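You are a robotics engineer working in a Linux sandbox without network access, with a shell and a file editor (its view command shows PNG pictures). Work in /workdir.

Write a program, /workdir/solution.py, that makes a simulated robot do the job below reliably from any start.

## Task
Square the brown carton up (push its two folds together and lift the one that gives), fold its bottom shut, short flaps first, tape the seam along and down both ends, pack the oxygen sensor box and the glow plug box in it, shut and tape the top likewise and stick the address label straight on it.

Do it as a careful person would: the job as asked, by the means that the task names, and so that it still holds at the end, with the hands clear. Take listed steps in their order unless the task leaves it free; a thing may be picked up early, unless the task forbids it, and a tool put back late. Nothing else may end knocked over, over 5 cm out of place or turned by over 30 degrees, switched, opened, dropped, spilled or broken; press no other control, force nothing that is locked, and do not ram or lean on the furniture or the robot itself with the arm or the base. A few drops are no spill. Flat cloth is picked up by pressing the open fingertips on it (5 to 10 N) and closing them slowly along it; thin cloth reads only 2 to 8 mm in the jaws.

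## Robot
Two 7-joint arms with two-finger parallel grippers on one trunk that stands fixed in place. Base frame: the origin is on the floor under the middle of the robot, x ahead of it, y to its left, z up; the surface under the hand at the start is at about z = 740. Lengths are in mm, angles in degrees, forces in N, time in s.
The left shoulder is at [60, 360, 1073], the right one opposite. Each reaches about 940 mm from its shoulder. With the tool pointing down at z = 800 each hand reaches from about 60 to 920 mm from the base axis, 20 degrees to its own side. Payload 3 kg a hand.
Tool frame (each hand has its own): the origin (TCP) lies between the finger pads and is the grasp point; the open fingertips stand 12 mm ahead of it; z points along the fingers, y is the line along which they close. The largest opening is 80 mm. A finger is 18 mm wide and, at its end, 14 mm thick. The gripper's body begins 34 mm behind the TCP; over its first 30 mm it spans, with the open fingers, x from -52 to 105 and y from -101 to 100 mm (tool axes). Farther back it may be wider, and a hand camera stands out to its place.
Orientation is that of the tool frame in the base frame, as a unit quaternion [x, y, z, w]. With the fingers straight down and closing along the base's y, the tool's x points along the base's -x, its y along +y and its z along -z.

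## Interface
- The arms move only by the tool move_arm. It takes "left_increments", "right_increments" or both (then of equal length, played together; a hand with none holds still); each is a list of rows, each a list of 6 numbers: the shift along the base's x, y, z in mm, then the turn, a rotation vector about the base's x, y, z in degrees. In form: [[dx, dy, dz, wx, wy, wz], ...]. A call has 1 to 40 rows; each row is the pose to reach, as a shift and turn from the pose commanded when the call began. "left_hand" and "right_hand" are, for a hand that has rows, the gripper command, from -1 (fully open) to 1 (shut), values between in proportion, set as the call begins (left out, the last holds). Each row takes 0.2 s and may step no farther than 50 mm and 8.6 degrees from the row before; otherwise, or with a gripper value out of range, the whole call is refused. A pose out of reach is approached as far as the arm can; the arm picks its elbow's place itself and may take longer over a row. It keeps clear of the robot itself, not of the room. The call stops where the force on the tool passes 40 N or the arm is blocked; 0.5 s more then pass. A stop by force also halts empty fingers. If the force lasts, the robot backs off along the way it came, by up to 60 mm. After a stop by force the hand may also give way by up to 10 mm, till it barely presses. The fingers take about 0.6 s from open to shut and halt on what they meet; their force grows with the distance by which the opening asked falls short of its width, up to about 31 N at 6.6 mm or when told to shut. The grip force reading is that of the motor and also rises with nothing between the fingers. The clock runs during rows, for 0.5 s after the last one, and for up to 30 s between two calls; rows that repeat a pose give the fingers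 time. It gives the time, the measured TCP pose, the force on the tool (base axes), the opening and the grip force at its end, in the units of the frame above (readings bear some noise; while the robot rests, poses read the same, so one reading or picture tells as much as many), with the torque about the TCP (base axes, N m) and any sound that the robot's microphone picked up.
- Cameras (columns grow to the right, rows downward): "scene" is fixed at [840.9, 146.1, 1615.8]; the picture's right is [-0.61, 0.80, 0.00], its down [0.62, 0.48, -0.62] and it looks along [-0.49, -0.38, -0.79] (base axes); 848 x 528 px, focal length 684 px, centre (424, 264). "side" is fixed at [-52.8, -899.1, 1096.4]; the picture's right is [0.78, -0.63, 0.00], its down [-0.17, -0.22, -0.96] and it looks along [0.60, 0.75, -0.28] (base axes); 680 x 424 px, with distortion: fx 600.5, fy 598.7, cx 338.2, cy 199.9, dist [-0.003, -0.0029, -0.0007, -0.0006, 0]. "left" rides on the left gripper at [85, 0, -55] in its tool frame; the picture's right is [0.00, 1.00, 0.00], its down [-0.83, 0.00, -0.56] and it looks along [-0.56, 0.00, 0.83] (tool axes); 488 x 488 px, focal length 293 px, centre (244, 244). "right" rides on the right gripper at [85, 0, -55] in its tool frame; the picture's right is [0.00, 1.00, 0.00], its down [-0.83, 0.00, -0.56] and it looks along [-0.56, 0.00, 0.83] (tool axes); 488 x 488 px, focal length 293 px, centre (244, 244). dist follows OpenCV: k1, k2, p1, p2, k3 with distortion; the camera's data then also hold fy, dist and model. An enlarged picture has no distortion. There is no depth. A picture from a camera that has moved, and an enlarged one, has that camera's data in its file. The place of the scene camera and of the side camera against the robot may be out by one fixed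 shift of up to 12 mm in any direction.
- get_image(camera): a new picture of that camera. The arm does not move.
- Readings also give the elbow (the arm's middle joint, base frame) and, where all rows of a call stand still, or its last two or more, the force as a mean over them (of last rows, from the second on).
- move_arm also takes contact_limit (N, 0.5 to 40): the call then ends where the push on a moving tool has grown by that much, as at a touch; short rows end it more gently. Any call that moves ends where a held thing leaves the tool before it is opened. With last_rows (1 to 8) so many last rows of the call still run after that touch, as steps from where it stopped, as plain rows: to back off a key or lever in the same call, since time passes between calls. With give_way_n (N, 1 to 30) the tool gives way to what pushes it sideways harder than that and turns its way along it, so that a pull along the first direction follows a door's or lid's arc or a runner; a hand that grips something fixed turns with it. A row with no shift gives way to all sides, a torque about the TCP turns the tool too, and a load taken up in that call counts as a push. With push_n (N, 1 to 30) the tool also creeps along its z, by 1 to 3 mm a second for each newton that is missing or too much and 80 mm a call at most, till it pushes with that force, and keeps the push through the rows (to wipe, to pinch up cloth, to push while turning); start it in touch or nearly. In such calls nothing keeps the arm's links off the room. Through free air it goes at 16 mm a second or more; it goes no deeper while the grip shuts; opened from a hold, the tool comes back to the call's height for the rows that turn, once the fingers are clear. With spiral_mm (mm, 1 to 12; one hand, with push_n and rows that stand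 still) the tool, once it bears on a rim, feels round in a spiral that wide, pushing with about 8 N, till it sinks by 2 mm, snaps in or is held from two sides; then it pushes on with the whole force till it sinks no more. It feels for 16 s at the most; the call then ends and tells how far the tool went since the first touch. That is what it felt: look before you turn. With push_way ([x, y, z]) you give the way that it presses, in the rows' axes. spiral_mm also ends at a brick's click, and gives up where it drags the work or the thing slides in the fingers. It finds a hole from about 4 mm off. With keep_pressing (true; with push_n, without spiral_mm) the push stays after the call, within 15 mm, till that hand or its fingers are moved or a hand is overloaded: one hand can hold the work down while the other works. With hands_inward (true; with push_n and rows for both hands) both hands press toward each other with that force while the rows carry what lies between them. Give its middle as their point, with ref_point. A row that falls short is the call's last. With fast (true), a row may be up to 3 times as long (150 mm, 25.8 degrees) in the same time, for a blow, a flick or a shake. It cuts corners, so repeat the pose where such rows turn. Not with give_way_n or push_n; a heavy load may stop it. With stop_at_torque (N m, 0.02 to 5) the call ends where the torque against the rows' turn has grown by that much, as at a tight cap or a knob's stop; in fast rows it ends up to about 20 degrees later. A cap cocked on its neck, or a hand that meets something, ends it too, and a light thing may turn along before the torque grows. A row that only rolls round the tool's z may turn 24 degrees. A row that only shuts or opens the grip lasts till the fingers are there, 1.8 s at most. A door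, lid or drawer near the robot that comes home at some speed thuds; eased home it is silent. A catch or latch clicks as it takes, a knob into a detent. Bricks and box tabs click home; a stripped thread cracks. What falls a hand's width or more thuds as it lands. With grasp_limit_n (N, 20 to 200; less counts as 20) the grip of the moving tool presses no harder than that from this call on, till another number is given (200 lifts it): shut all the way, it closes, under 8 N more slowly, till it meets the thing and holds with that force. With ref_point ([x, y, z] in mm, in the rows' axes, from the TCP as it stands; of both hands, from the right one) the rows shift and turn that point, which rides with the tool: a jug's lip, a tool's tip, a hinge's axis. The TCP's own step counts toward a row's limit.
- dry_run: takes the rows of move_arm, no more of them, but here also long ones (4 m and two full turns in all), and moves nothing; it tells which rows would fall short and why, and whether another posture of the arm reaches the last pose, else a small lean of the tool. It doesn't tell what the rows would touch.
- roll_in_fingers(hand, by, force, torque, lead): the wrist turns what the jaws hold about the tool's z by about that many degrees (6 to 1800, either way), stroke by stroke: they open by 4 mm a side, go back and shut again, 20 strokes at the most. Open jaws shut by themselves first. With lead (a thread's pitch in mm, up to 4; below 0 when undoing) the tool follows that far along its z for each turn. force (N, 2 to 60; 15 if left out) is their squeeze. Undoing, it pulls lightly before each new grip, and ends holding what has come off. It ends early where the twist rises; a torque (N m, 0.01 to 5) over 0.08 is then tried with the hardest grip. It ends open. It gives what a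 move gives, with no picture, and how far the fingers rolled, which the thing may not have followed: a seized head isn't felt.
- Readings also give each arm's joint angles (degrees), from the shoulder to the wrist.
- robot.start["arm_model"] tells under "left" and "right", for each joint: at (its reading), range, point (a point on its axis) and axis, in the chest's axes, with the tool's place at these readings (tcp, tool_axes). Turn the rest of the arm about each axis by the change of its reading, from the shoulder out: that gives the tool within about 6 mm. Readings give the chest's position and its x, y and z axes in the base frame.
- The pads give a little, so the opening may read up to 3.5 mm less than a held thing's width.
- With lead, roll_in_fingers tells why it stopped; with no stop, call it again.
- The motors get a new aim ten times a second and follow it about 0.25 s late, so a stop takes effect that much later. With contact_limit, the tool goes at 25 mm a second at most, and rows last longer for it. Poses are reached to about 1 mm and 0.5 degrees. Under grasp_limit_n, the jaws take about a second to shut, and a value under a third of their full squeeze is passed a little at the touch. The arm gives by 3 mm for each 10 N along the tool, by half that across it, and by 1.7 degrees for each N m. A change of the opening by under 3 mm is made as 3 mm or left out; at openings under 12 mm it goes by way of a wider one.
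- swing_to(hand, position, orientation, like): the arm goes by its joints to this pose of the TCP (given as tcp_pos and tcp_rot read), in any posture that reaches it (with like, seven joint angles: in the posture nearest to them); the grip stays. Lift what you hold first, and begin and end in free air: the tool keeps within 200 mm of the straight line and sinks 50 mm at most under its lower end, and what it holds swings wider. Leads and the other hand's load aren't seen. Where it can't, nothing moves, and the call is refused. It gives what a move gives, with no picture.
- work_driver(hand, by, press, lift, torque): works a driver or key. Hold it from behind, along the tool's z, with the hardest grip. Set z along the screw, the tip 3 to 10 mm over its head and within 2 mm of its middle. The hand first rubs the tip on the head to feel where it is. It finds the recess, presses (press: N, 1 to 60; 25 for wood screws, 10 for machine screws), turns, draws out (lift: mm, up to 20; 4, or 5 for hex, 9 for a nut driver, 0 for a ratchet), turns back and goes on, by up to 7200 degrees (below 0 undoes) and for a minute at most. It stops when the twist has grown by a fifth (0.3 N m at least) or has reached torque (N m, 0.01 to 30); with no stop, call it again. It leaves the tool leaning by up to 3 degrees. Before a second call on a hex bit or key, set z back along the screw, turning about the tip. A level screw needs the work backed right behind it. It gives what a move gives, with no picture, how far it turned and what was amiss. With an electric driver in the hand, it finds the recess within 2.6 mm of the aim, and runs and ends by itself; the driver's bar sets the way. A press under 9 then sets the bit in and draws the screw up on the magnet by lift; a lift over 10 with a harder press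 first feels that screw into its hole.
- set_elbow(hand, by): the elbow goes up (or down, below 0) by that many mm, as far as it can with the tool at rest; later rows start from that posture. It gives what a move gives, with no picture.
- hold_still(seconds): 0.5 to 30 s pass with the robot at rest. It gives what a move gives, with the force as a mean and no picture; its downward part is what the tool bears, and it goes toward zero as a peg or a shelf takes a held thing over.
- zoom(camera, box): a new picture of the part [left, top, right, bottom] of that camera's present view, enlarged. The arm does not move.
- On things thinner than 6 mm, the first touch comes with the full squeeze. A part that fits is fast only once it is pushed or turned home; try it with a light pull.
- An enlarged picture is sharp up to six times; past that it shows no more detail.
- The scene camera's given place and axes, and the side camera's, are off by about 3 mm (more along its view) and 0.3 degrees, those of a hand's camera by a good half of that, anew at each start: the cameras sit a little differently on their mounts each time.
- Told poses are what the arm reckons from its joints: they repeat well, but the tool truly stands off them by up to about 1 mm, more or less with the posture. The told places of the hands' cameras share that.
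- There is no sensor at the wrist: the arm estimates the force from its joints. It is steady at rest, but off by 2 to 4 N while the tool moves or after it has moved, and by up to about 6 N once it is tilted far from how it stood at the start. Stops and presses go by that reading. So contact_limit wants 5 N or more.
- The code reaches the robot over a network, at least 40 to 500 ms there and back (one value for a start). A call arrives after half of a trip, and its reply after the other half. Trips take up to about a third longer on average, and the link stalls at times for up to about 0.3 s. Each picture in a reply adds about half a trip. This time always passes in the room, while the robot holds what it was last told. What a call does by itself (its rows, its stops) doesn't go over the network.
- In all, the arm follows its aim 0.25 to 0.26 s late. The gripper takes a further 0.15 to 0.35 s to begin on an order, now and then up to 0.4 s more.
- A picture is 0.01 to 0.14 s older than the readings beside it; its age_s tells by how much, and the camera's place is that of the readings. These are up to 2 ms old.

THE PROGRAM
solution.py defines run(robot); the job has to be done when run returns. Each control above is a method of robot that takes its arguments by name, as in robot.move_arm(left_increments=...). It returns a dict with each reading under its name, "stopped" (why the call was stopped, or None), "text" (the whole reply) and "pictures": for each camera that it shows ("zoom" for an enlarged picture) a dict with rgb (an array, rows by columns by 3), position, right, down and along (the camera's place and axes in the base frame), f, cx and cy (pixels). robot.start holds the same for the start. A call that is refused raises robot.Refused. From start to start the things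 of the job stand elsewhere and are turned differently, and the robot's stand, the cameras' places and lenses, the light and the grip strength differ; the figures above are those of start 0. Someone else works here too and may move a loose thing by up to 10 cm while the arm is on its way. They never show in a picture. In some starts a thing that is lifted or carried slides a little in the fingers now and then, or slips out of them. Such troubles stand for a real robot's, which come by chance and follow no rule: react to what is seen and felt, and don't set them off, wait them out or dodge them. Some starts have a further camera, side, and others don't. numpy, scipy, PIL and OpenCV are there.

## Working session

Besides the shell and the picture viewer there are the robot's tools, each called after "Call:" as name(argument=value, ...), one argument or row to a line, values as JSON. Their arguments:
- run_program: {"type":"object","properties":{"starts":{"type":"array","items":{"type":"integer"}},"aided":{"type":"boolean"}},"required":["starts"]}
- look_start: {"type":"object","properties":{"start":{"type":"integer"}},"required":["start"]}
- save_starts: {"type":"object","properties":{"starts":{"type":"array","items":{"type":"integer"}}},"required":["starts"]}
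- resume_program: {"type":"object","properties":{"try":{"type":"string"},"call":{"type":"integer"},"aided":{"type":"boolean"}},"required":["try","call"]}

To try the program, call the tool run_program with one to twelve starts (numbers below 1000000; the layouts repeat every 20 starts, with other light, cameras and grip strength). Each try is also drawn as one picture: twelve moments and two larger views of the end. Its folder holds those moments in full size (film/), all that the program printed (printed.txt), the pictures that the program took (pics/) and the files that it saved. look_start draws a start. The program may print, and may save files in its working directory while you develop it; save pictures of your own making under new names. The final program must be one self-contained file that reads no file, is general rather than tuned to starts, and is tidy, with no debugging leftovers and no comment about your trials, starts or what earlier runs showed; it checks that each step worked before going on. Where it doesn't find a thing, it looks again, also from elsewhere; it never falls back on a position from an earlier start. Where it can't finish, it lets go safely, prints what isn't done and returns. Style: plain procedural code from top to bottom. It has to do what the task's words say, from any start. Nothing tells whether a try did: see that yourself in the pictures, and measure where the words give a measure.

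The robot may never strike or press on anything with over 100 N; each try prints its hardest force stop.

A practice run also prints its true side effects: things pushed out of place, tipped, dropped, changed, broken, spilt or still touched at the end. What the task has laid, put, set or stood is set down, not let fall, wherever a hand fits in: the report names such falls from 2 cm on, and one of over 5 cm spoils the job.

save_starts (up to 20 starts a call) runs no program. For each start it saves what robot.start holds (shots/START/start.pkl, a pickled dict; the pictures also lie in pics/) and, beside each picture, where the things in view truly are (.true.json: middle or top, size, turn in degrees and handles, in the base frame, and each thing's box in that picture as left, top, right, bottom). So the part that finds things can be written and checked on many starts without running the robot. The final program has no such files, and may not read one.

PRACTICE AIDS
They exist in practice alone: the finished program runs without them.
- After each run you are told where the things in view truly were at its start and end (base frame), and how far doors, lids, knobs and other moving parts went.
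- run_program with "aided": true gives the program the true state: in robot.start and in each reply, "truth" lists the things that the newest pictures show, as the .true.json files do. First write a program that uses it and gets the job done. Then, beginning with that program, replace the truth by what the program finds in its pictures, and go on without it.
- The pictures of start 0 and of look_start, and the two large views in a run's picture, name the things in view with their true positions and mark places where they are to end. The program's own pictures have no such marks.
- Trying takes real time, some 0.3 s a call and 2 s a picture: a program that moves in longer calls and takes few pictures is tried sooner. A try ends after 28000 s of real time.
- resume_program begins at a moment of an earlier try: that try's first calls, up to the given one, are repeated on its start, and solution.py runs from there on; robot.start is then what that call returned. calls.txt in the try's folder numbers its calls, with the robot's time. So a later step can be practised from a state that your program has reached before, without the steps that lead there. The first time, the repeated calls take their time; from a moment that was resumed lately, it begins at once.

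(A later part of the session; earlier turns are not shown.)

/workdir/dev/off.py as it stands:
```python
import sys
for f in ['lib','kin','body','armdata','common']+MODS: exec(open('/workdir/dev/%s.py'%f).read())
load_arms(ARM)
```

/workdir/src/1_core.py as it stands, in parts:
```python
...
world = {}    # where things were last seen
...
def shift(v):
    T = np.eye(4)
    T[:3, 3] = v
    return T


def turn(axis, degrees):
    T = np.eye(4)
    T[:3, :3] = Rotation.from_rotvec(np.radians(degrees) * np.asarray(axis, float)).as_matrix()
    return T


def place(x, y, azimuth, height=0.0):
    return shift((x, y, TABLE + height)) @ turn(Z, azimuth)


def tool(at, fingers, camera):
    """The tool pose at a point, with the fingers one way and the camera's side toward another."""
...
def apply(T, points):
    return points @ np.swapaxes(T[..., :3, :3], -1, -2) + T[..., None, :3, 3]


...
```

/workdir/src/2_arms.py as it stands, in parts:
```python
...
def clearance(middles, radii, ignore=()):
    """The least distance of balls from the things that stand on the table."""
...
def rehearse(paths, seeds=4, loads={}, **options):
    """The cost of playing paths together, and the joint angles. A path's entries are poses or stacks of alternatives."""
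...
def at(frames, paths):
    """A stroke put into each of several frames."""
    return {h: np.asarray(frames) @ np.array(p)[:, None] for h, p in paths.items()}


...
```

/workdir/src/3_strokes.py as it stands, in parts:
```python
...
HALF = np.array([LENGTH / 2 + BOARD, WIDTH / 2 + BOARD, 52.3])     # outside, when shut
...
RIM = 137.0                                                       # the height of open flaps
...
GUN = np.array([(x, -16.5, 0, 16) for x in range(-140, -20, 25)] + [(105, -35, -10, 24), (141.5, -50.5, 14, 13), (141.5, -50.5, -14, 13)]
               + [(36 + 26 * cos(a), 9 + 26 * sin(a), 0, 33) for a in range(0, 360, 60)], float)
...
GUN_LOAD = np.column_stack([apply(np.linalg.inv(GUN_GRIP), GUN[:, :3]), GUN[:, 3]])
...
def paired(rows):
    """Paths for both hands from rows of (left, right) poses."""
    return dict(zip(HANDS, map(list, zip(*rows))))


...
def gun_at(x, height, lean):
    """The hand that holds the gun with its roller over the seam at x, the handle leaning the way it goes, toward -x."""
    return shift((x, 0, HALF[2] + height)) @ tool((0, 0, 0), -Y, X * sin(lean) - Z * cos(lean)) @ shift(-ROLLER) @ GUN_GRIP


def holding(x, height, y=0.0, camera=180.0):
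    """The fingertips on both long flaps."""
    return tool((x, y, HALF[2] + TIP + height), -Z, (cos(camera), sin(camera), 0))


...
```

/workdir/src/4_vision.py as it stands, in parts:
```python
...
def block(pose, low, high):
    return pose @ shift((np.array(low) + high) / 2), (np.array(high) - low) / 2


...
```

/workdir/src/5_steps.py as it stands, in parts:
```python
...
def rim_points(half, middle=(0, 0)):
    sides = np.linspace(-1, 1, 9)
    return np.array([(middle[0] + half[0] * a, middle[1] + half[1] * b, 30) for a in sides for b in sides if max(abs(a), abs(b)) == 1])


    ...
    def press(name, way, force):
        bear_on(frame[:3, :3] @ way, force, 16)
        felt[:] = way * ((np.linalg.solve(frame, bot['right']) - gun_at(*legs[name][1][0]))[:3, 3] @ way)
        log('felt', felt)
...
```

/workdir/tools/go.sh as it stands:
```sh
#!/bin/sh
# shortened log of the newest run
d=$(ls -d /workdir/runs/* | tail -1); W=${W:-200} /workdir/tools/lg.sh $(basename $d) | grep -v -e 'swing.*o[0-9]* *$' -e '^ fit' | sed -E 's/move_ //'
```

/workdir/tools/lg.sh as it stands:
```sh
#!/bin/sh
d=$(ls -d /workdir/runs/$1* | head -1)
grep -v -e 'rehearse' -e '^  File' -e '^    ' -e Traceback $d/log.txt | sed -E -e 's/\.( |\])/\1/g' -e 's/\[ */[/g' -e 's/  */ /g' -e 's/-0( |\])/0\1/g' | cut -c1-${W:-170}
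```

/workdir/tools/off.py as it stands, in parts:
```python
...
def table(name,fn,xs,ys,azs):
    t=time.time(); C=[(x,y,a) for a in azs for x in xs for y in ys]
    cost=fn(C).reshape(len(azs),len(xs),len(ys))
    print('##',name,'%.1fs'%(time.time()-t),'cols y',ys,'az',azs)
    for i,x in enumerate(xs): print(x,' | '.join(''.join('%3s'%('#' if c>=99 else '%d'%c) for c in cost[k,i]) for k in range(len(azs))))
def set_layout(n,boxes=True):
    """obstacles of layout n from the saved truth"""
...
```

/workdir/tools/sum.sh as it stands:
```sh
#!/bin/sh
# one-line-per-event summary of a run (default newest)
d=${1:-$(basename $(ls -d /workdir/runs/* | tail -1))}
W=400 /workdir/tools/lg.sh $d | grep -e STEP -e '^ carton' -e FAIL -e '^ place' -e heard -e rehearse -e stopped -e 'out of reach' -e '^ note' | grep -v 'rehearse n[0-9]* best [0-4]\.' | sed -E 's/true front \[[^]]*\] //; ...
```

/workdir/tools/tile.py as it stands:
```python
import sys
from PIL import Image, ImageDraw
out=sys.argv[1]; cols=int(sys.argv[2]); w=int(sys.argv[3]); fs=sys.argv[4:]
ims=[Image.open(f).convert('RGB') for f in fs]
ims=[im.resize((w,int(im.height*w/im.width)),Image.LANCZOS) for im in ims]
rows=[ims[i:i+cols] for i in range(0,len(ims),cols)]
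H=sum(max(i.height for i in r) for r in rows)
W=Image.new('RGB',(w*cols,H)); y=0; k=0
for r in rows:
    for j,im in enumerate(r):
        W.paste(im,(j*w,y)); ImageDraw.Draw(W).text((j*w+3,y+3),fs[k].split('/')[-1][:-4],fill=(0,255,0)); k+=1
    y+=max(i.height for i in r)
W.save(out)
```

```bash
cd /workdir && tools/sum.sh
```

```text
STEP 1 square the carton call 10 t 10.5
 carton [369.3 -217 89.9] [1.1] 
 place [360 -230 105] 2s
 carton [356.8 -231.4 102.6] [1.3] yaw -77.0 mid [375.5 -312 747 ] lw=2
 carton [376.9 -329.3 101.9] [93.3] yaw -77.0 mid [377.5 -321.5 828.5] lw=94
 carton [377.2 -329.7 101.9] [90.2] yaw -77.0 mid [378.5 -326 828.5] lw=90
STEP 2 stand it bottom up call 62 t 131.4
 place [380 -305 75] 8s
 carton [379 -308.9 75.1] [-0.6 2.1 -2.7 2.3 0 ] yaw -105.0 mid [379.5 -304.5 876 ] ftf=2 lw=89
STEP 3 fold the short bottom flaps call 77 t 179.2
 place [500 -205 45] 8s
 carton [501.1 -204.5 44.9] [1 2.2 -15 -13 0.4] yaw -135.0 mid [501.5 -201.5 876 ] bbf=-15 fbf=-14 lw=90
 carton [501.8 -204.8 44.7] [74.5 82.5 -12.9 -13 -0.5] yaw -135.0 mid [500 -203 876] bbf=-15 fbf=-14 lbf=90 lw=90 rbf=91
STEP 4 fold the long bottom flaps call 106 t 255.1
 carton [521.9 -231.8 10.2] [97.2 80.7 -5.8 -6.8 1.7] yaw -171.0 mid [520.5 -229 876 ] bbf=-7 fbf=-7 lbf=90 lw=89 rbf=91
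STEP 5 turn it for taping call 130 t 306.8
 carton [522.1 -233.6 9.8] [100.6 79.4 53.5 57 3.1] yaw -170.0 mid [521 -232 876] bbf=52 fbf=52 lbf=90 lw=88 rbf=91
 carton [523.7 -236.3 -53.1] [105 89.2 48.1 49.1 2.9] yaw 127.0 mid [522 -233 876] bbf=49 fbf=49 lbf=90 lw=88 rbf=91
 carton [523 -236.2 -57.8] [110.1 85.9 49.4 49 3 ] yaw 123.0 mid [522 -233 876] bbf=49 fbf=48 lbf=90 lw=88 rbf=91
STEP 6 take the tape gun call 157 t 346.0
STEP 7 tape the bottom call 168 t 367.4
 #184 L[471 -151 940] F[-1 2 7] o14 R[669 -474 982] F[2 -2 -6] o22.1 ['heard: rip'] [-0.5 -0.1 -0.3] 
 #190 L[470 -151 940] F[0 1 6] o14 R[640 -426 1090] F[0 0 -5] o22.1 ['heard: rip, rip, rip'] [0 0.1 -0.3] 
 #198 L[470 -151 940] F[0 0 6] o14 R[571 -318 1108] F[1 0 7] o22.1 ['heard: rip, rip'] [0.5 0.6 -0.3] 
 #200 L[378 145 1172] F[0 2 0] o14 R[492 -191 1108] F[0 0 5] o22.1 ['heard: rip, rip, rip, rip'] [0.5 0.5 -0.1] 
STEP 8 tail call 200 t 424.5
 #214 L[378 146 1172] F[-1 2 -1] o14 R[503 -208 1252] F[-2 2 -4] o22.1 ['heard: snap'] [-0.1 0.3 -0.5] 
```

```bash
cd /workdir && W=130 tools/go.sh | grep -v '^ gun' | tail -12;  d=$(ls -d runs/* | tail -1); python3 tools/tile.py out/t.png 2 600 $(ls $d/[a-f]s*.png)
```

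```text
STEP 8 tail call 200 t 424.5
 #201 L[378 145 1172] F[0 1 0] o14 R[443 -114 1105] F[-1 1 -4] o22.1 [0 0.2 -0.3] | [520 -234 921] 123.0 tNone bbf=90 fbf=90
 #206 L[378 145 1172] F[1 2 -1] o14 R[445 -116 1090] F[-1 0 -4] o22.1 [0 0.1 -0.3] 
 #207 L[378 145 1172] F[0 1 0] o14 R[446 -117 1080] F[-1 1 -4] o22.1 [0.1 0.3 -0.2] 
 #208 L[378 145 1172] F[0 1 0] o14 R[447 -119 1074] F[-1 1 -4] o22.1 [0 0.1 -0.4] 
 #209 L[378 145 1172] F[0 1 -1] o14 R[448 -120 1070] F[-2 3 1] o22.1 [0.1 0.5 -0.2] 
 #210 L[378 145 1172] F[0 1 -1] o14 R[448 -119 1068] F[-4 7 17] o22.1 [0.5 0.8 -0.4] 
 #211 L[378 145 1172] F[0 1 -1] o14 R[450 -122 1068] F[-4 9 20] o22.6 [0.6 0.8 -0.3] | [519 -234 921] 123.0 tNone bbf=90 btf
 #212 L[378 146 1172] F[0 1 -1] o14 R[452 -125 1067] F[-4 10 20] o23.0 [0.6 0.7 -0.5] | [519 -235 921] 123.0 tNone bbf=90 bt
 #213 L[378 146 1172] F[0 1 -1] o14 R[455 -128 1067] F[-3 9 21] o23.8 [0.6 0.9 -0.4] | [518 -235 921] 123.0 tNone bbf=90 btf
 #214 L[378 146 1172] F[-1 2 -1] o14 R[503 -208 1252] F[-2 2 -4] o22.1 ['heard: snap'] [-0.1 0.3 -0.5] | [522 -241 921] 123.
DONE to 8 call 218
```

View /workdir/out/t.png

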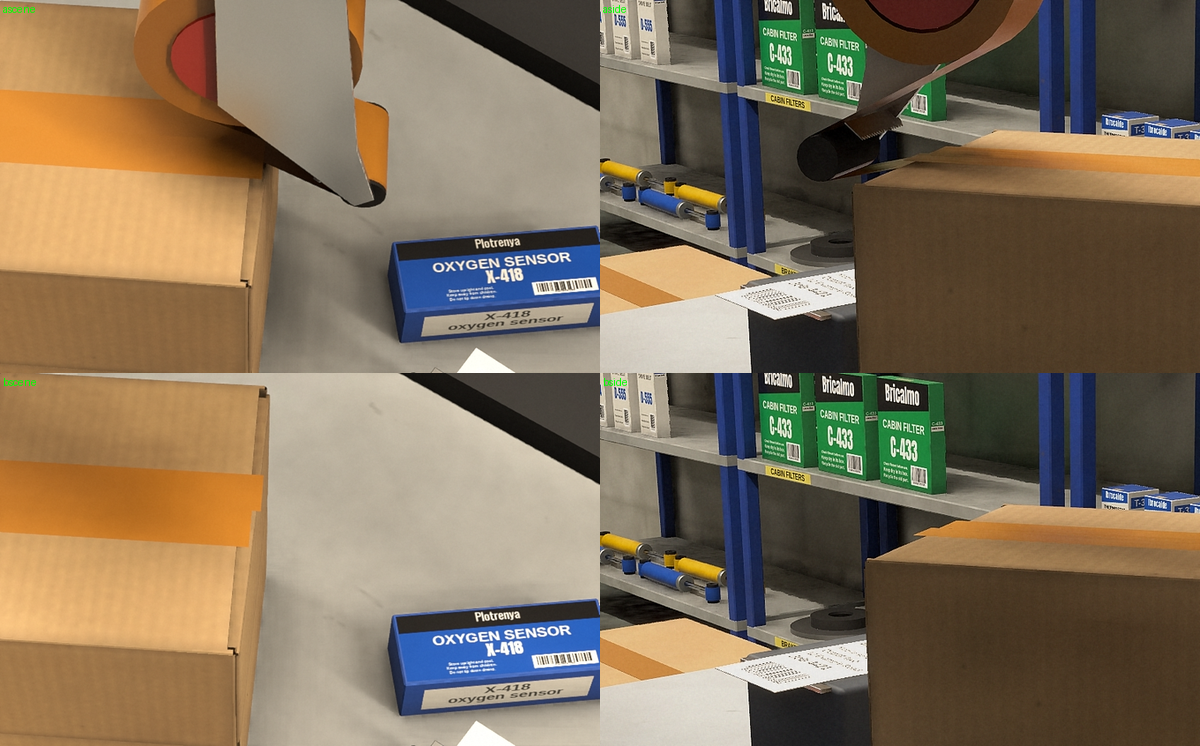

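```bash
cd /workdir
cat > out/o27.py <<'EOF'
exec(open('/workdir/tools/off.py').read())
xs,ys=(440,480,520,560,600),(-340,-300,-260,-220,-180)
azs=(-90,-82,-75,-68,-60,-52,-45)
def T(name,paths,H,**k): table(name+' H%d'%H,lambda C:rehearse(at([place(*c,H) for c in C],paths),**k)[0],xs,ys,azs)
def tp(l0,l1,xh,cam,lt=-10):
    A=(-100,0,0,180); B=(xh,0,0,cam); away=(-400,170,80,135)
    rows=[((-100,110,0,180),(165,70,l0)),(A,(150,-55,l0)),(A,(134,-55,l0)),(A,(134,10,l0)),(A,(110,10,lt)),(A,(30,10,lt)),((-100,40,0,180),(30,10,lt)),(away,(30,10,lt)),(away,(-120,10,lt)),
      ((-400,230,80,cam),(-134,10,l1)),((-200,210,70,cam),(-134,10,l1)),((xh,150,0,cam),(-134,10,l1)),(B,(-134,10,l1)),(B,(-134,-55,l1)),(B,(-130,-55,40)),((xh,130,0,cam),(-160,-40,45))]
    p=paired([(holding(*h),gun_at(*k)) for h,k in rows]); return {'right':p['right'],'left':p['left']}
def lay(n,boxes=False):
    set_layout(n,boxes); world['blocks']['trunk']=[block(np.eye(4),(-400,-130,0),(-60,130,1700))]
if __name__=='__main__':
  lay(0)
  for H in (RIM,HALF[2]):
    p=tp(-40,55,0,90)
    T('right only',{'right':p['right']},H,loads={'right':GUN_LOAD},seeds=30)
    T('both',p,H,loads={'right':GUN_LOAD},seeds=30)
EOF
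time python3 out/o27.py | sed 's/  #/  ./g; s/ |/|/g'
```

```text
## right only H137 4.2s cols y (-340, -300, -260, -220, -180) az (-90, -82, -75, -68, -60, -52, -45)
440   .  .  .  .  .|   .  .  .  .  .|   .  .  .  .  .|   .  .  .  .  .|   .  .  .  .  .|   .  .  .  .  .|   .  .  .  .  .
480   .  .  .  .  .|   .  .  .  .  .|   .  .  .  .  .|   .  .  .  .  .|   .  .  .  .  .|   .  .  .  .  .|   .  .  .  .  .
520   .  .  .  .  .|   .  .  .  .  .|   .  .  .  .  .|   .  .  .  .  .|   .  .  .  .  .|   .  .  .  .  .|   .  .  .  .  .
560  85  .  .  .  .|   .  .  .  .  .|   .  .  .  .  .|   .  .  .  .  .|   .  .  .  .  .|   .  .  .  .  .|   .  .  .  .  .
600  18  .  .  .  .|   .  . 73  .  .|   .  .  .  .  .|   .  .  .  .  .|   .  .  .  .  .|   .  .  .  .  .|   .  .  .  .  .
## both H137 11.9s cols y (-340, -300, -260, -220, -180) az (-90, -82, -75, -68, -60, -52, -45)
440   .  .  .  .  .|   .  .  .  .  .|   .  .  .  .  .|   .  .  .  .  .|   .  .  .  .  .|   .  .  .  .  .|   .  .  .  .  .
480   .  .  .  .  .|   .  .  .  .  .|   .  .  .  .  .|   .  .  .  .  .|   .  .  .  .  .|   .  .  .  .  .|   .  .  .  .  .
520   .  .  .  .  .|   .  .  .  .  .|   .  .  .  .  .|   .  .  .  .  .|   .  .  .  .  .|   .  .  .  .  .|   .  .  .  .  .
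560   .  .  .  .  .|   .  .  .  .  .|   .  .  .  .  .|   .  .  .  .  .|   .  .  .  .  .|   .  .  .  .  .|   .  .  .  .  .
600   .  .  .  .  .|   .  .  .  .  .|   .  .  .  .  .|   .  .  .  .  .|   .  .  .  .  .|   .  .  .  .  .|   .  .  .  .  .
## right only H52 3.1s cols y (-340, -300, -260, -220, -180) az (-90, -82, -75, -68, -60, -52, -45)
440   .  .  .  .  .|   .  .  .  .  .|   .  .  .  .  .|   .  .  .  .  .|   .  .  .  .  .|   .  .  .  .  .|   .  .  .  .  .
480   .  .  .  .  .|   .  .  .  .  .|   .  .  .  .  .|   .  .  .  .  .|   .  .  .  .  .|   .  .  .  .  .|   .  .  .  .  .
520  35  8  .  .  .|   .  .  .  .  .|   .  .  .  .  .|   .  .  .  . 55|   .  .  .  .  .|   .  .  .  .  .|   .  .  .  .  .
560  11  3  .  .  .|   . 11 14  .  .|   .  . 39 11  .|   .  .  .  . 36|   .  .  .  .  .|   .  .  .  .  .|   .  .  .  .  .
600  14 28  .  .  .|   . 11 14  .  .|   .  .  . 12  .|   .  .  .  .  .|   .  .  .  .  .|   .  .  .  .  .|   .  .  .  .  .
## both H52 11.9s cols y (-340, -300, -260, -220, -180) az (-90, -82, -75, -68, -60, -52, -45)
440   .  .  .  .  .|   .  .  .  .  .|   .  .  .  .  .|   .  .  .  .  .|   .  .  .  .  .|   .  .  .  .  .|   .  .  .  .  .
480   .  .  .  .  .|   .  .  .  .  .|   .  .  .  .  .|   .  .  .  .  .|   .  .  .  .  .|   .  .  .  .  .|   .  .  .  .  .
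520   .  .  .  .  .|   .  .  .  .  .|   .  .  .  .  .|   .  .  .  . 90|   .  .  .  .  .|   .  .  .  .  .|   .  .  .  .  .
560   .  .  .  .  .|   .  .  .  .  .|   .  .  . 26  .|   .  .  .  . 50|   .  .  .  .  .|   .  .  .  .  .|   .  .  .  .  .
600   .  .  .  .  .|   .  .  .  .  .|   .  .  . 42  .|   .  .  .  .  .|   .  .  .  .  .|   .  .  .  .  .|   .  .  .  .  .
real	0m31.493s
user	0m30.036s
sys	0m1.547s
```

```bash
cd /workdir && cat > out/o29.py <<'EOF'
__name__='x'; exec(open('/workdir/out/o27.py').read())
def set_grip(b,u,cam):
    global GUN_GRIP,GUN_LOAD
    GUN_GRIP=shift((u,-16.5,2))@turn(Y,-b)@tool((0,0,0),-Z,X*cam); GUN_LOAD=np.column_stack([apply(np.linalg.inv(GUN_GRIP),GUN[:,:3]),GUN[:,3]])
P1=lambda l0:[(160,60,l0),(150,-55,l0),(134,-55,l0),(134,10,l0),(110,10,-10),(20,10,-10)]
P2=lambda l1:[(-20,10,0),(-120,10,10),(-134,10,l1),(-134,-55,l1),(-160,-40,l1)]
xs=range(360,641,40); ys=range(-380,-99,70); azs=range(-105,136,15)
C=np.array([(x,y,a) for a in azs for x in xs for y in ys])
def cells(keys,H,n,seeds=10):
    lay(n); F=np.array([place(*c,H) for c in C])
    ok=(clearance(apply(F@shift(-Z*H),rim_points(HALF)),0)>15)&(C[:,0]>world['edge'][0]+60)
    cost=np.full(len(C),99.); cost[ok]=rehearse(at(F[ok],{'right':[gun_at(*k) for k in keys]}),loads={'right':GUN_LOAD},seeds=seeds)[0]
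    return cost
def brief(cost): 
    g=(cost<6).reshape(len(azs),-1).sum(axis=1); return ' '.join('%d:%d'%(a,k) for a,k in zip(azs,g) if k)
if len(sys.argv)>1:
  for b,u in ((-8,-47),(8,-42),(26,-39)):
    for cam in (1,-1):
        set_grip(b,u,cam)
        for n in (0,14):
            print(b,cam,'layout',n,' || '.join(brief(cells(P1(-25)+P2(55),H,n)) for H in (RIM,HALF[2])),flush=True)
EOF
time python3 out/o29.py 1
```

```text
-8 1 layout 0 30:1 45:3 60:3 75:1 || 75:1
-8 1 layout 14  || 
-8 -1 layout 0 15:2 30:5 45:10 60:11 75:15 90:18 105:14 120:12 135:9 || 15:1 30:2 45:3 60:4 75:4 90:9 105:9 120:5 135:5
-8 -1 layout 14 -105:3 -45:1 -30:3 -15:5 0:5 15:2 || -105:3 -45:3 -30:7 -15:8 0:7
8 1 layout 0 -60:1 30:3 45:7 60:8 75:5 90:1 || 30:2 45:3 60:4 75:3 90:1
8 1 layout 14 -15:1 || 
8 -1 layout 0 -90:1 -75:1 -60:1 15:3 30:8 45:11 60:13 75:14 90:15 105:14 120:12 135:9 || 15:1 30:4 45:6 60:4 75:6 90:9 105:12 120:5 135:5
8 -1 layout 14 -105:3 -75:4 -60:7 -15:1 || -105:3 -30:1 -15:3 0:1
26 1 layout 0 -105:1 30:2 45:6 60:7 75:6 90:1 || 30:1 45:2
26 1 layout 14 -105:2 || 
26 -1 layout 0 -105:1 -90:1 15:2 30:5 45:10 60:11 75:13 90:13 105:13 120:11 135:9 || -90:2 -75:2 15:1 30:6 45:9 60:6 75:8 90:9 105:12 120:9 135:5
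26 -1 layout 14 -105:4 -90:1 || -90:3 -75:3 -60:3
real	0m24.539s
user	0m24.447s
sys	0m0.228s
```

```bash
cd /workdir && cat > out/o30.py <<'EOF'
exec(open('/workdir/out/o29.py').read())
for b,u,cam in ((17,-39,-1),(26,-39,1)):
    set_grip(b,u,cam)
    for name,keys in (('whole',P1(-25)+P2(65)),('P1',P1(-25)[:-1]+[(-25,10,-25)]),('P2',P2(65))):
        for n in (0,3,11,10,14):
            print(b,name,'L%d'%n,' || '.join(brief(cells(keys,H,n)) for H in (RIM,HALF[2])),flush=True)
EOF
time python3 out/o30.py
```

```text
17 whole L0 -105:2 -90:2 -75:2 15:3 30:7 45:10 60:12 75:13 90:14 105:12 120:9 135:5 || 15:1 30:3 45:6 60:6 75:8 90:9 105:10 120:6
17 whole L3 -105:2 -90:3 -75:5 -60:3 -45:1 15:3 30:7 45:11 60:14 75:14 90:15 105:15 120:13 135:9 || -90:1 -75:3 -60:2 -45:1 15:3 30:8 45:11 60:13 75:14 90:17 105:16 120:12 135:9
17 whole L11 -105:4 -90:3 -75:5 -60:3 -45:1 15:2 30:4 45:4 60:4 75:5 90:6 105:5 120:3 || -90:1 -75:3 -60:4 -45:1 15:2 30:5 45:6 60:6 75:6 90:8 105:6 120:2
17 whole L10 -105:1 -90:2 -75:3 -60:1 || -90:1 -75:2 -60:1 -45:1 90:1
17 whole L14 -105:2 -90:1 -75:3 -60:3 || -90:1 -75:3 -60:5
17 P1 L0 -105:3 -90:12 -75:9 -60:14 -45:17 -30:20 -15:16 0:16 15:16 30:12 45:11 60:12 75:13 90:15 105:16 120:18 135:19 || -90:7 -75:9 -60:13 -45:15 -30:13 -15:12 0:8 15:8 30:6 45:6 60:6 75:8 90:10 105:15 120:18 135:19
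17 P1 L3 -105:4 -90:16 -75:25 -60:28 -45:31 -30:34 -15:33 0:27 15:19 30:17 45:14 60:14 75:14 90:16 105:20 120:26 135:31 || -90:11 -75:23 -60:27 -45:31 -30:31 -15:25 0:25 15:21 30:16 45:11 60:13 75:15 90:18 105:24 120:28 135:33
17 P1 L11 -105:8 -90:16 -75:24 -60:27 -45:26 -30:25 -15:20 0:17 15:10 30:7 45:4 60:4 75:5 90:7 105:10 120:17 135:22 || -90:11 -75:23 -60:27 -45:25 -30:21 -15:18 0:13 15:10 30:9 45:6 60:6 75:6 90:9 105:14 120:20 135:24
17 P1 L10 -105:3 -90:10 -75:13 -60:15 -45:16 -30:14 -15:9 0:4 90:1 105:3 120:9 135:14 || -90:8 -75:13 -60:15 -45:16 -30:14 -15:10 0:5 15:1 90:2 105:6 120:11 135:16
17 P1 L14 -105:4 -90:7 -75:12 -60:15 -45:15 -30:14 -15:8 0:2 105:1 120:6 135:10 || -90:6 -75:12 -60:15 -45:15 -30:14 -15:9 0:3 105:3 120:7 135:11
17 P2 L0 -105:11 -90:17 -75:9 -60:4 -45:1 15:4 30:12 45:16 60:17 75:18 90:20 105:12 120:9 135:5 || -90:1 -75:2 15:4 30:12 45:16 60:17 75:18 90:18 105:10 120:6
17 P2 L3 -105:29 -90:23 -75:19 -60:16 -45:7 -30:3 0:2 15:9 30:20 45:29 60:32 75:28 90:23 105:18 120:14 135:9 || -105:13 -90:10 -75:9 -60:1 0:3 15:12 30:20 45:29 60:32 75:29 90:23 105:18 120:12 135:9
17 P2 L11 -105:28 -90:27 -75:21 -60:15 -45:9 -30:3 0:1 15:9 30:20 45:26 60:25 75:20 90:15 105:8 120:4 || -105:16 -90:13 -75:11 0:1 15:12 30:21 45:26 60:25 75:21 90:16 105:8 120:2
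17 P2 L10 -105:13 -90:11 -75:10 -60:11 -45:4 0:2 15:9 30:12 45:13 60:10 75:7 90:4 || -105:7 -90:5 -75:4 0:3 15:10 30:12 45:13 60:12 75:7 90:4
17 P2 L14 -105:14 -90:12 -75:8 -60:9 -45:5 0:2 15:10 30:15 45:15 60:10 75:5 90:1 || -105:13 -90:9 -75:5 -60:2 0:3 15:13 30:15 45:15 60:13 75:6 90:2
26 whole L0 -105:1 30:1 45:6 60:7 75:5 || 30:1
26 whole L3 -105:3 30:1 45:6 60:7 75:6 || 30:1 60:1
26 whole L11 -105:3 -90:1 30:1 45:3 60:1 || 
26 whole L10 -105:3 -90:1 || 
26 whole L14 -105:2 || 
26 P1 L0 -105:5 -90:14 -75:11 -60:15 -45:19 -30:20 -15:16 0:16 15:16 30:10 45:11 60:11 75:13 90:14 105:16 120:18 135:19 || -105:4 -90:11 -75:10 -60:15 -45:17 -30:13 -15:12 0:8 15:8 30:6 45:9 60:6 75:8 90:11 105:15 120:18 135:19
26 P1 L3 -105:8 -90:20 -75:30 -60:29 -45:33 -30:34 -15:31 0:24 15:19 30:15 45:13 60:12 75:14 90:15 105:20 120:26 135:33 || -105:5 -90:16 -75:28 -60:29 -45:33 -30:31 -15:25 0:25 15:19 30:15 45:10 60:13 75:14 90:19 105:24 120:29 135:33
26 P1 L11 -105:7 -90:20 -75:30 -60:27 -45:26 -30:25 -15:19 0:14 15:10 30:5 45:3 60:3 75:5 90:6 105:11 120:18 135:24 || -105:5 -90:16 -75:28 -60:27 -45:25 -30:21 -15:17 0:13 15:10 30:8 45:5 60:5 75:5 90:10 105:14 120:21 135:25
26 P1 L10 -105:5 -90:12 -75:14 -60:15 -45:16 -30:13 -15:7 0:3 90:1 105:4 120:10 135:16 || -105:3 -90:10 -75:13 -60:15 -45:16 -30:14 -15:9 0:4 90:3 105:6 120:12 135:16
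26 P1 L14 -105:3 -90:9 -75:15 -60:15 -45:15 -30:13 -15:6 105:2 120:7 135:11 || -105:1 -90:7 -75:14 -60:15 -45:15 -30:14 -15:8 90:1 105:3 120:8 135:13
26 P2 L0 -105:11 -90:14 -75:8 -60:5 -45:1 15:1 30:5 45:6 60:9 75:11 90:14 105:6 120:2 || -90:1 -75:1 -60:2 30:3 45:4 60:9 75:12 90:11 105:3
26 P2 L3 -105:28 -90:16 -75:19 -60:16 -45:7 15:2 30:7 45:16 60:19 75:20 90:16 105:10 120:2 || -105:1 -90:2 -75:2 -60:3 -45:2 15:2 30:7 45:13 60:19 75:20 90:14 105:5
26 P2 L11 -105:25 -90:21 -75:18 -60:15 -45:8 15:3 30:6 45:15 60:18 75:20 90:10 105:3 || -105:1 -90:2 -75:2 -60:3 -45:2 15:3 30:7 45:14 60:19 75:17 90:7
26 P2 L10 -105:12 -90:6 -75:10 -60:7 -45:3 15:3 30:5 45:10 60:10 75:8 90:2 || -90:1 -75:2 -60:2 -45:1 15:5 30:5 45:10 60:12 75:6 90:1
26 P2 L14 -105:12 -90:6 -75:8 -60:6 -45:2 15:2 30:7 45:15 60:10 75:5 || -105:2 -75:1 -60:1 -45:3 15:5 30:8 45:14 60:14 75:4
real	1m8.291s
user	1m8.056s
sys	0m0.372s
```

```bash
cd /workdir
cat > out/o31.py <<'EOF'
exec(open('/workdir/out/o29.py').read())
set_grip(17,-39,-1)
def mk(rows):
    p=paired([(holding(*h),gun_at(*k)) for h,k in rows]); return {'right':p['right'],'left':p['left']}
def R1(c1,l0=-25,xa=-100):
    A=(xa,0,0,c1); away=(xa,130,240,c1)
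    return [((xa,110,0,c1),(160,60,l0)),(A,(150,-55,l0)),(A,(134,-55,l0)),(A,(134,10,l0)),(A,(110,10,-15)),(A,(30,10,-15)),((xa,50,0,c1),(30,10,-15)),(away,(30,10,-15)),(away,(-110,10,0))]
def R2(c2,xh,l1=65,yh=0):
    B=(xh,0,yh,c2)
    return [((xh,130,240,c2),(-134,10,l1)),((xh,50,yh,c2),(-134,10,l1)),(B,(-134,10,l1)),(B,(-134,-55,l1)),(B,(-130,-55,41)),((xh,110,yh,c2),(-170,-20,45))]
xs=range(360,681,40); ys=range(-340,-59,40); azs=range(-60,91,15)
C=np.array([(x,y,a) for a in azs for x in xs for y in ys])
def cells2(rows,H,n,seeds=8,press=(-110,120)):
    lay(n,H==RIM); F=np.array([place(*c,H) for c in C]); p=mk(rows)
    ok=(clearance(apply(F@shift(-Z*H),rim_points(HALF)),0)>15)&(apply(F,np.array([(x,y,0) for x in press for y in (-20,20)]))[...,0].min(axis=1)>world['edge'][0])
    ok&=np.linalg.norm(at(F,p)['left'][...,:2,3]-(60,360),axis=-1).max(axis=0)<790
    cost=np.full(len(C),99.); cost[ok]=rehearse(at(F[ok],p),loads={'right':GUN_LOAD},seeds=seeds)[0]
    return cost
if len(sys.argv)==1 and 'o31' in sys.argv[0]:
  for n in (0,14):
    for c1 in (180,0): print('L',n,'P1',c1,' || '.join(brief(cells2(R1(c1),H,n)) for H in (RIM,HALF[2])),flush=True)
    for c2,xh in ((180,60),(90,20),(90,60),(0,10),(45,10)): print('L',n,'P2',c2,xh,' || '.join(brief(cells2(R2(c2,xh),H,n)) for H in (RIM,HALF[2])),flush=True)
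EOF
time python3 out/o31.py
```

```text
L 0 P1 180 -60:9 -45:7 -30:9 -15:6 0:4 || -60:5 -45:2 -30:1 -15:1 0:3 15:3 30:1
L 0 P1 0 -60:7 -45:7 -30:9 -15:6 0:5 || -60:4 -45:2 -30:1 -15:1 0:3 15:3 30:1
L 0 P2 180 60 30:10 45:16 60:1 || -60:3 -45:1 30:12 45:18 60:1
L 0 P2 90 20 -60:1 -45:1 30:11 45:15 60:11 75:10 90:6 || -60:4 -45:2 30:12 45:17 60:18 75:16 90:8
L 0 P2 90 60 30:10 45:16 60:16 75:16 90:10 || -60:3 -45:1 30:12 45:18 60:22 75:21 90:12
L 0 P2 0 10 -60:1 -45:1 30:11 45:15 60:14 75:12 90:6 || -60:6 -45:2 30:12 45:17 60:19 75:18 90:7
L 0 P2 45 10 -60:1 -45:1 30:11 45:15 60:11 75:8 90:6 || -60:6 -45:2 30:12 45:17 60:17 75:15 90:5
L 14 P1 180 -60:1 -45:7 -30:10 || -60:5 -45:18 -30:20
L 14 P1 0 -45:7 -30:10 || -45:15 -30:20
L 14 P2 180 60 30:2 45:1 60:3 || 0:2 15:3 30:8 45:9 60:11 75:2
L 14 P2 90 20 15:1 30:4 45:1 60:1 75:6 90:4 || -45:2 -15:3 0:3 15:5 30:9 45:9 60:10 75:16 90:12
L 14 P2 90 60 30:2 45:1 60:3 75:7 90:5 || 0:2 15:3 30:8 45:9 60:11 75:16 90:12
L 14 P2 0 10 -15:1 15:2 30:4 45:1 60:1 75:4 90:4 || -45:2 -15:4 0:3 15:5 30:9 45:9 60:9 75:15 90:11
L 14 P2 45 10 -15:1 15:2 30:4 45:1 60:1 75:4 90:4 || -45:2 -15:4 0:3 15:5 30:9 45:9 60:9 75:15 90:11
real	0m29.052s
user	0m28.304s
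sys	0m0.856s
```

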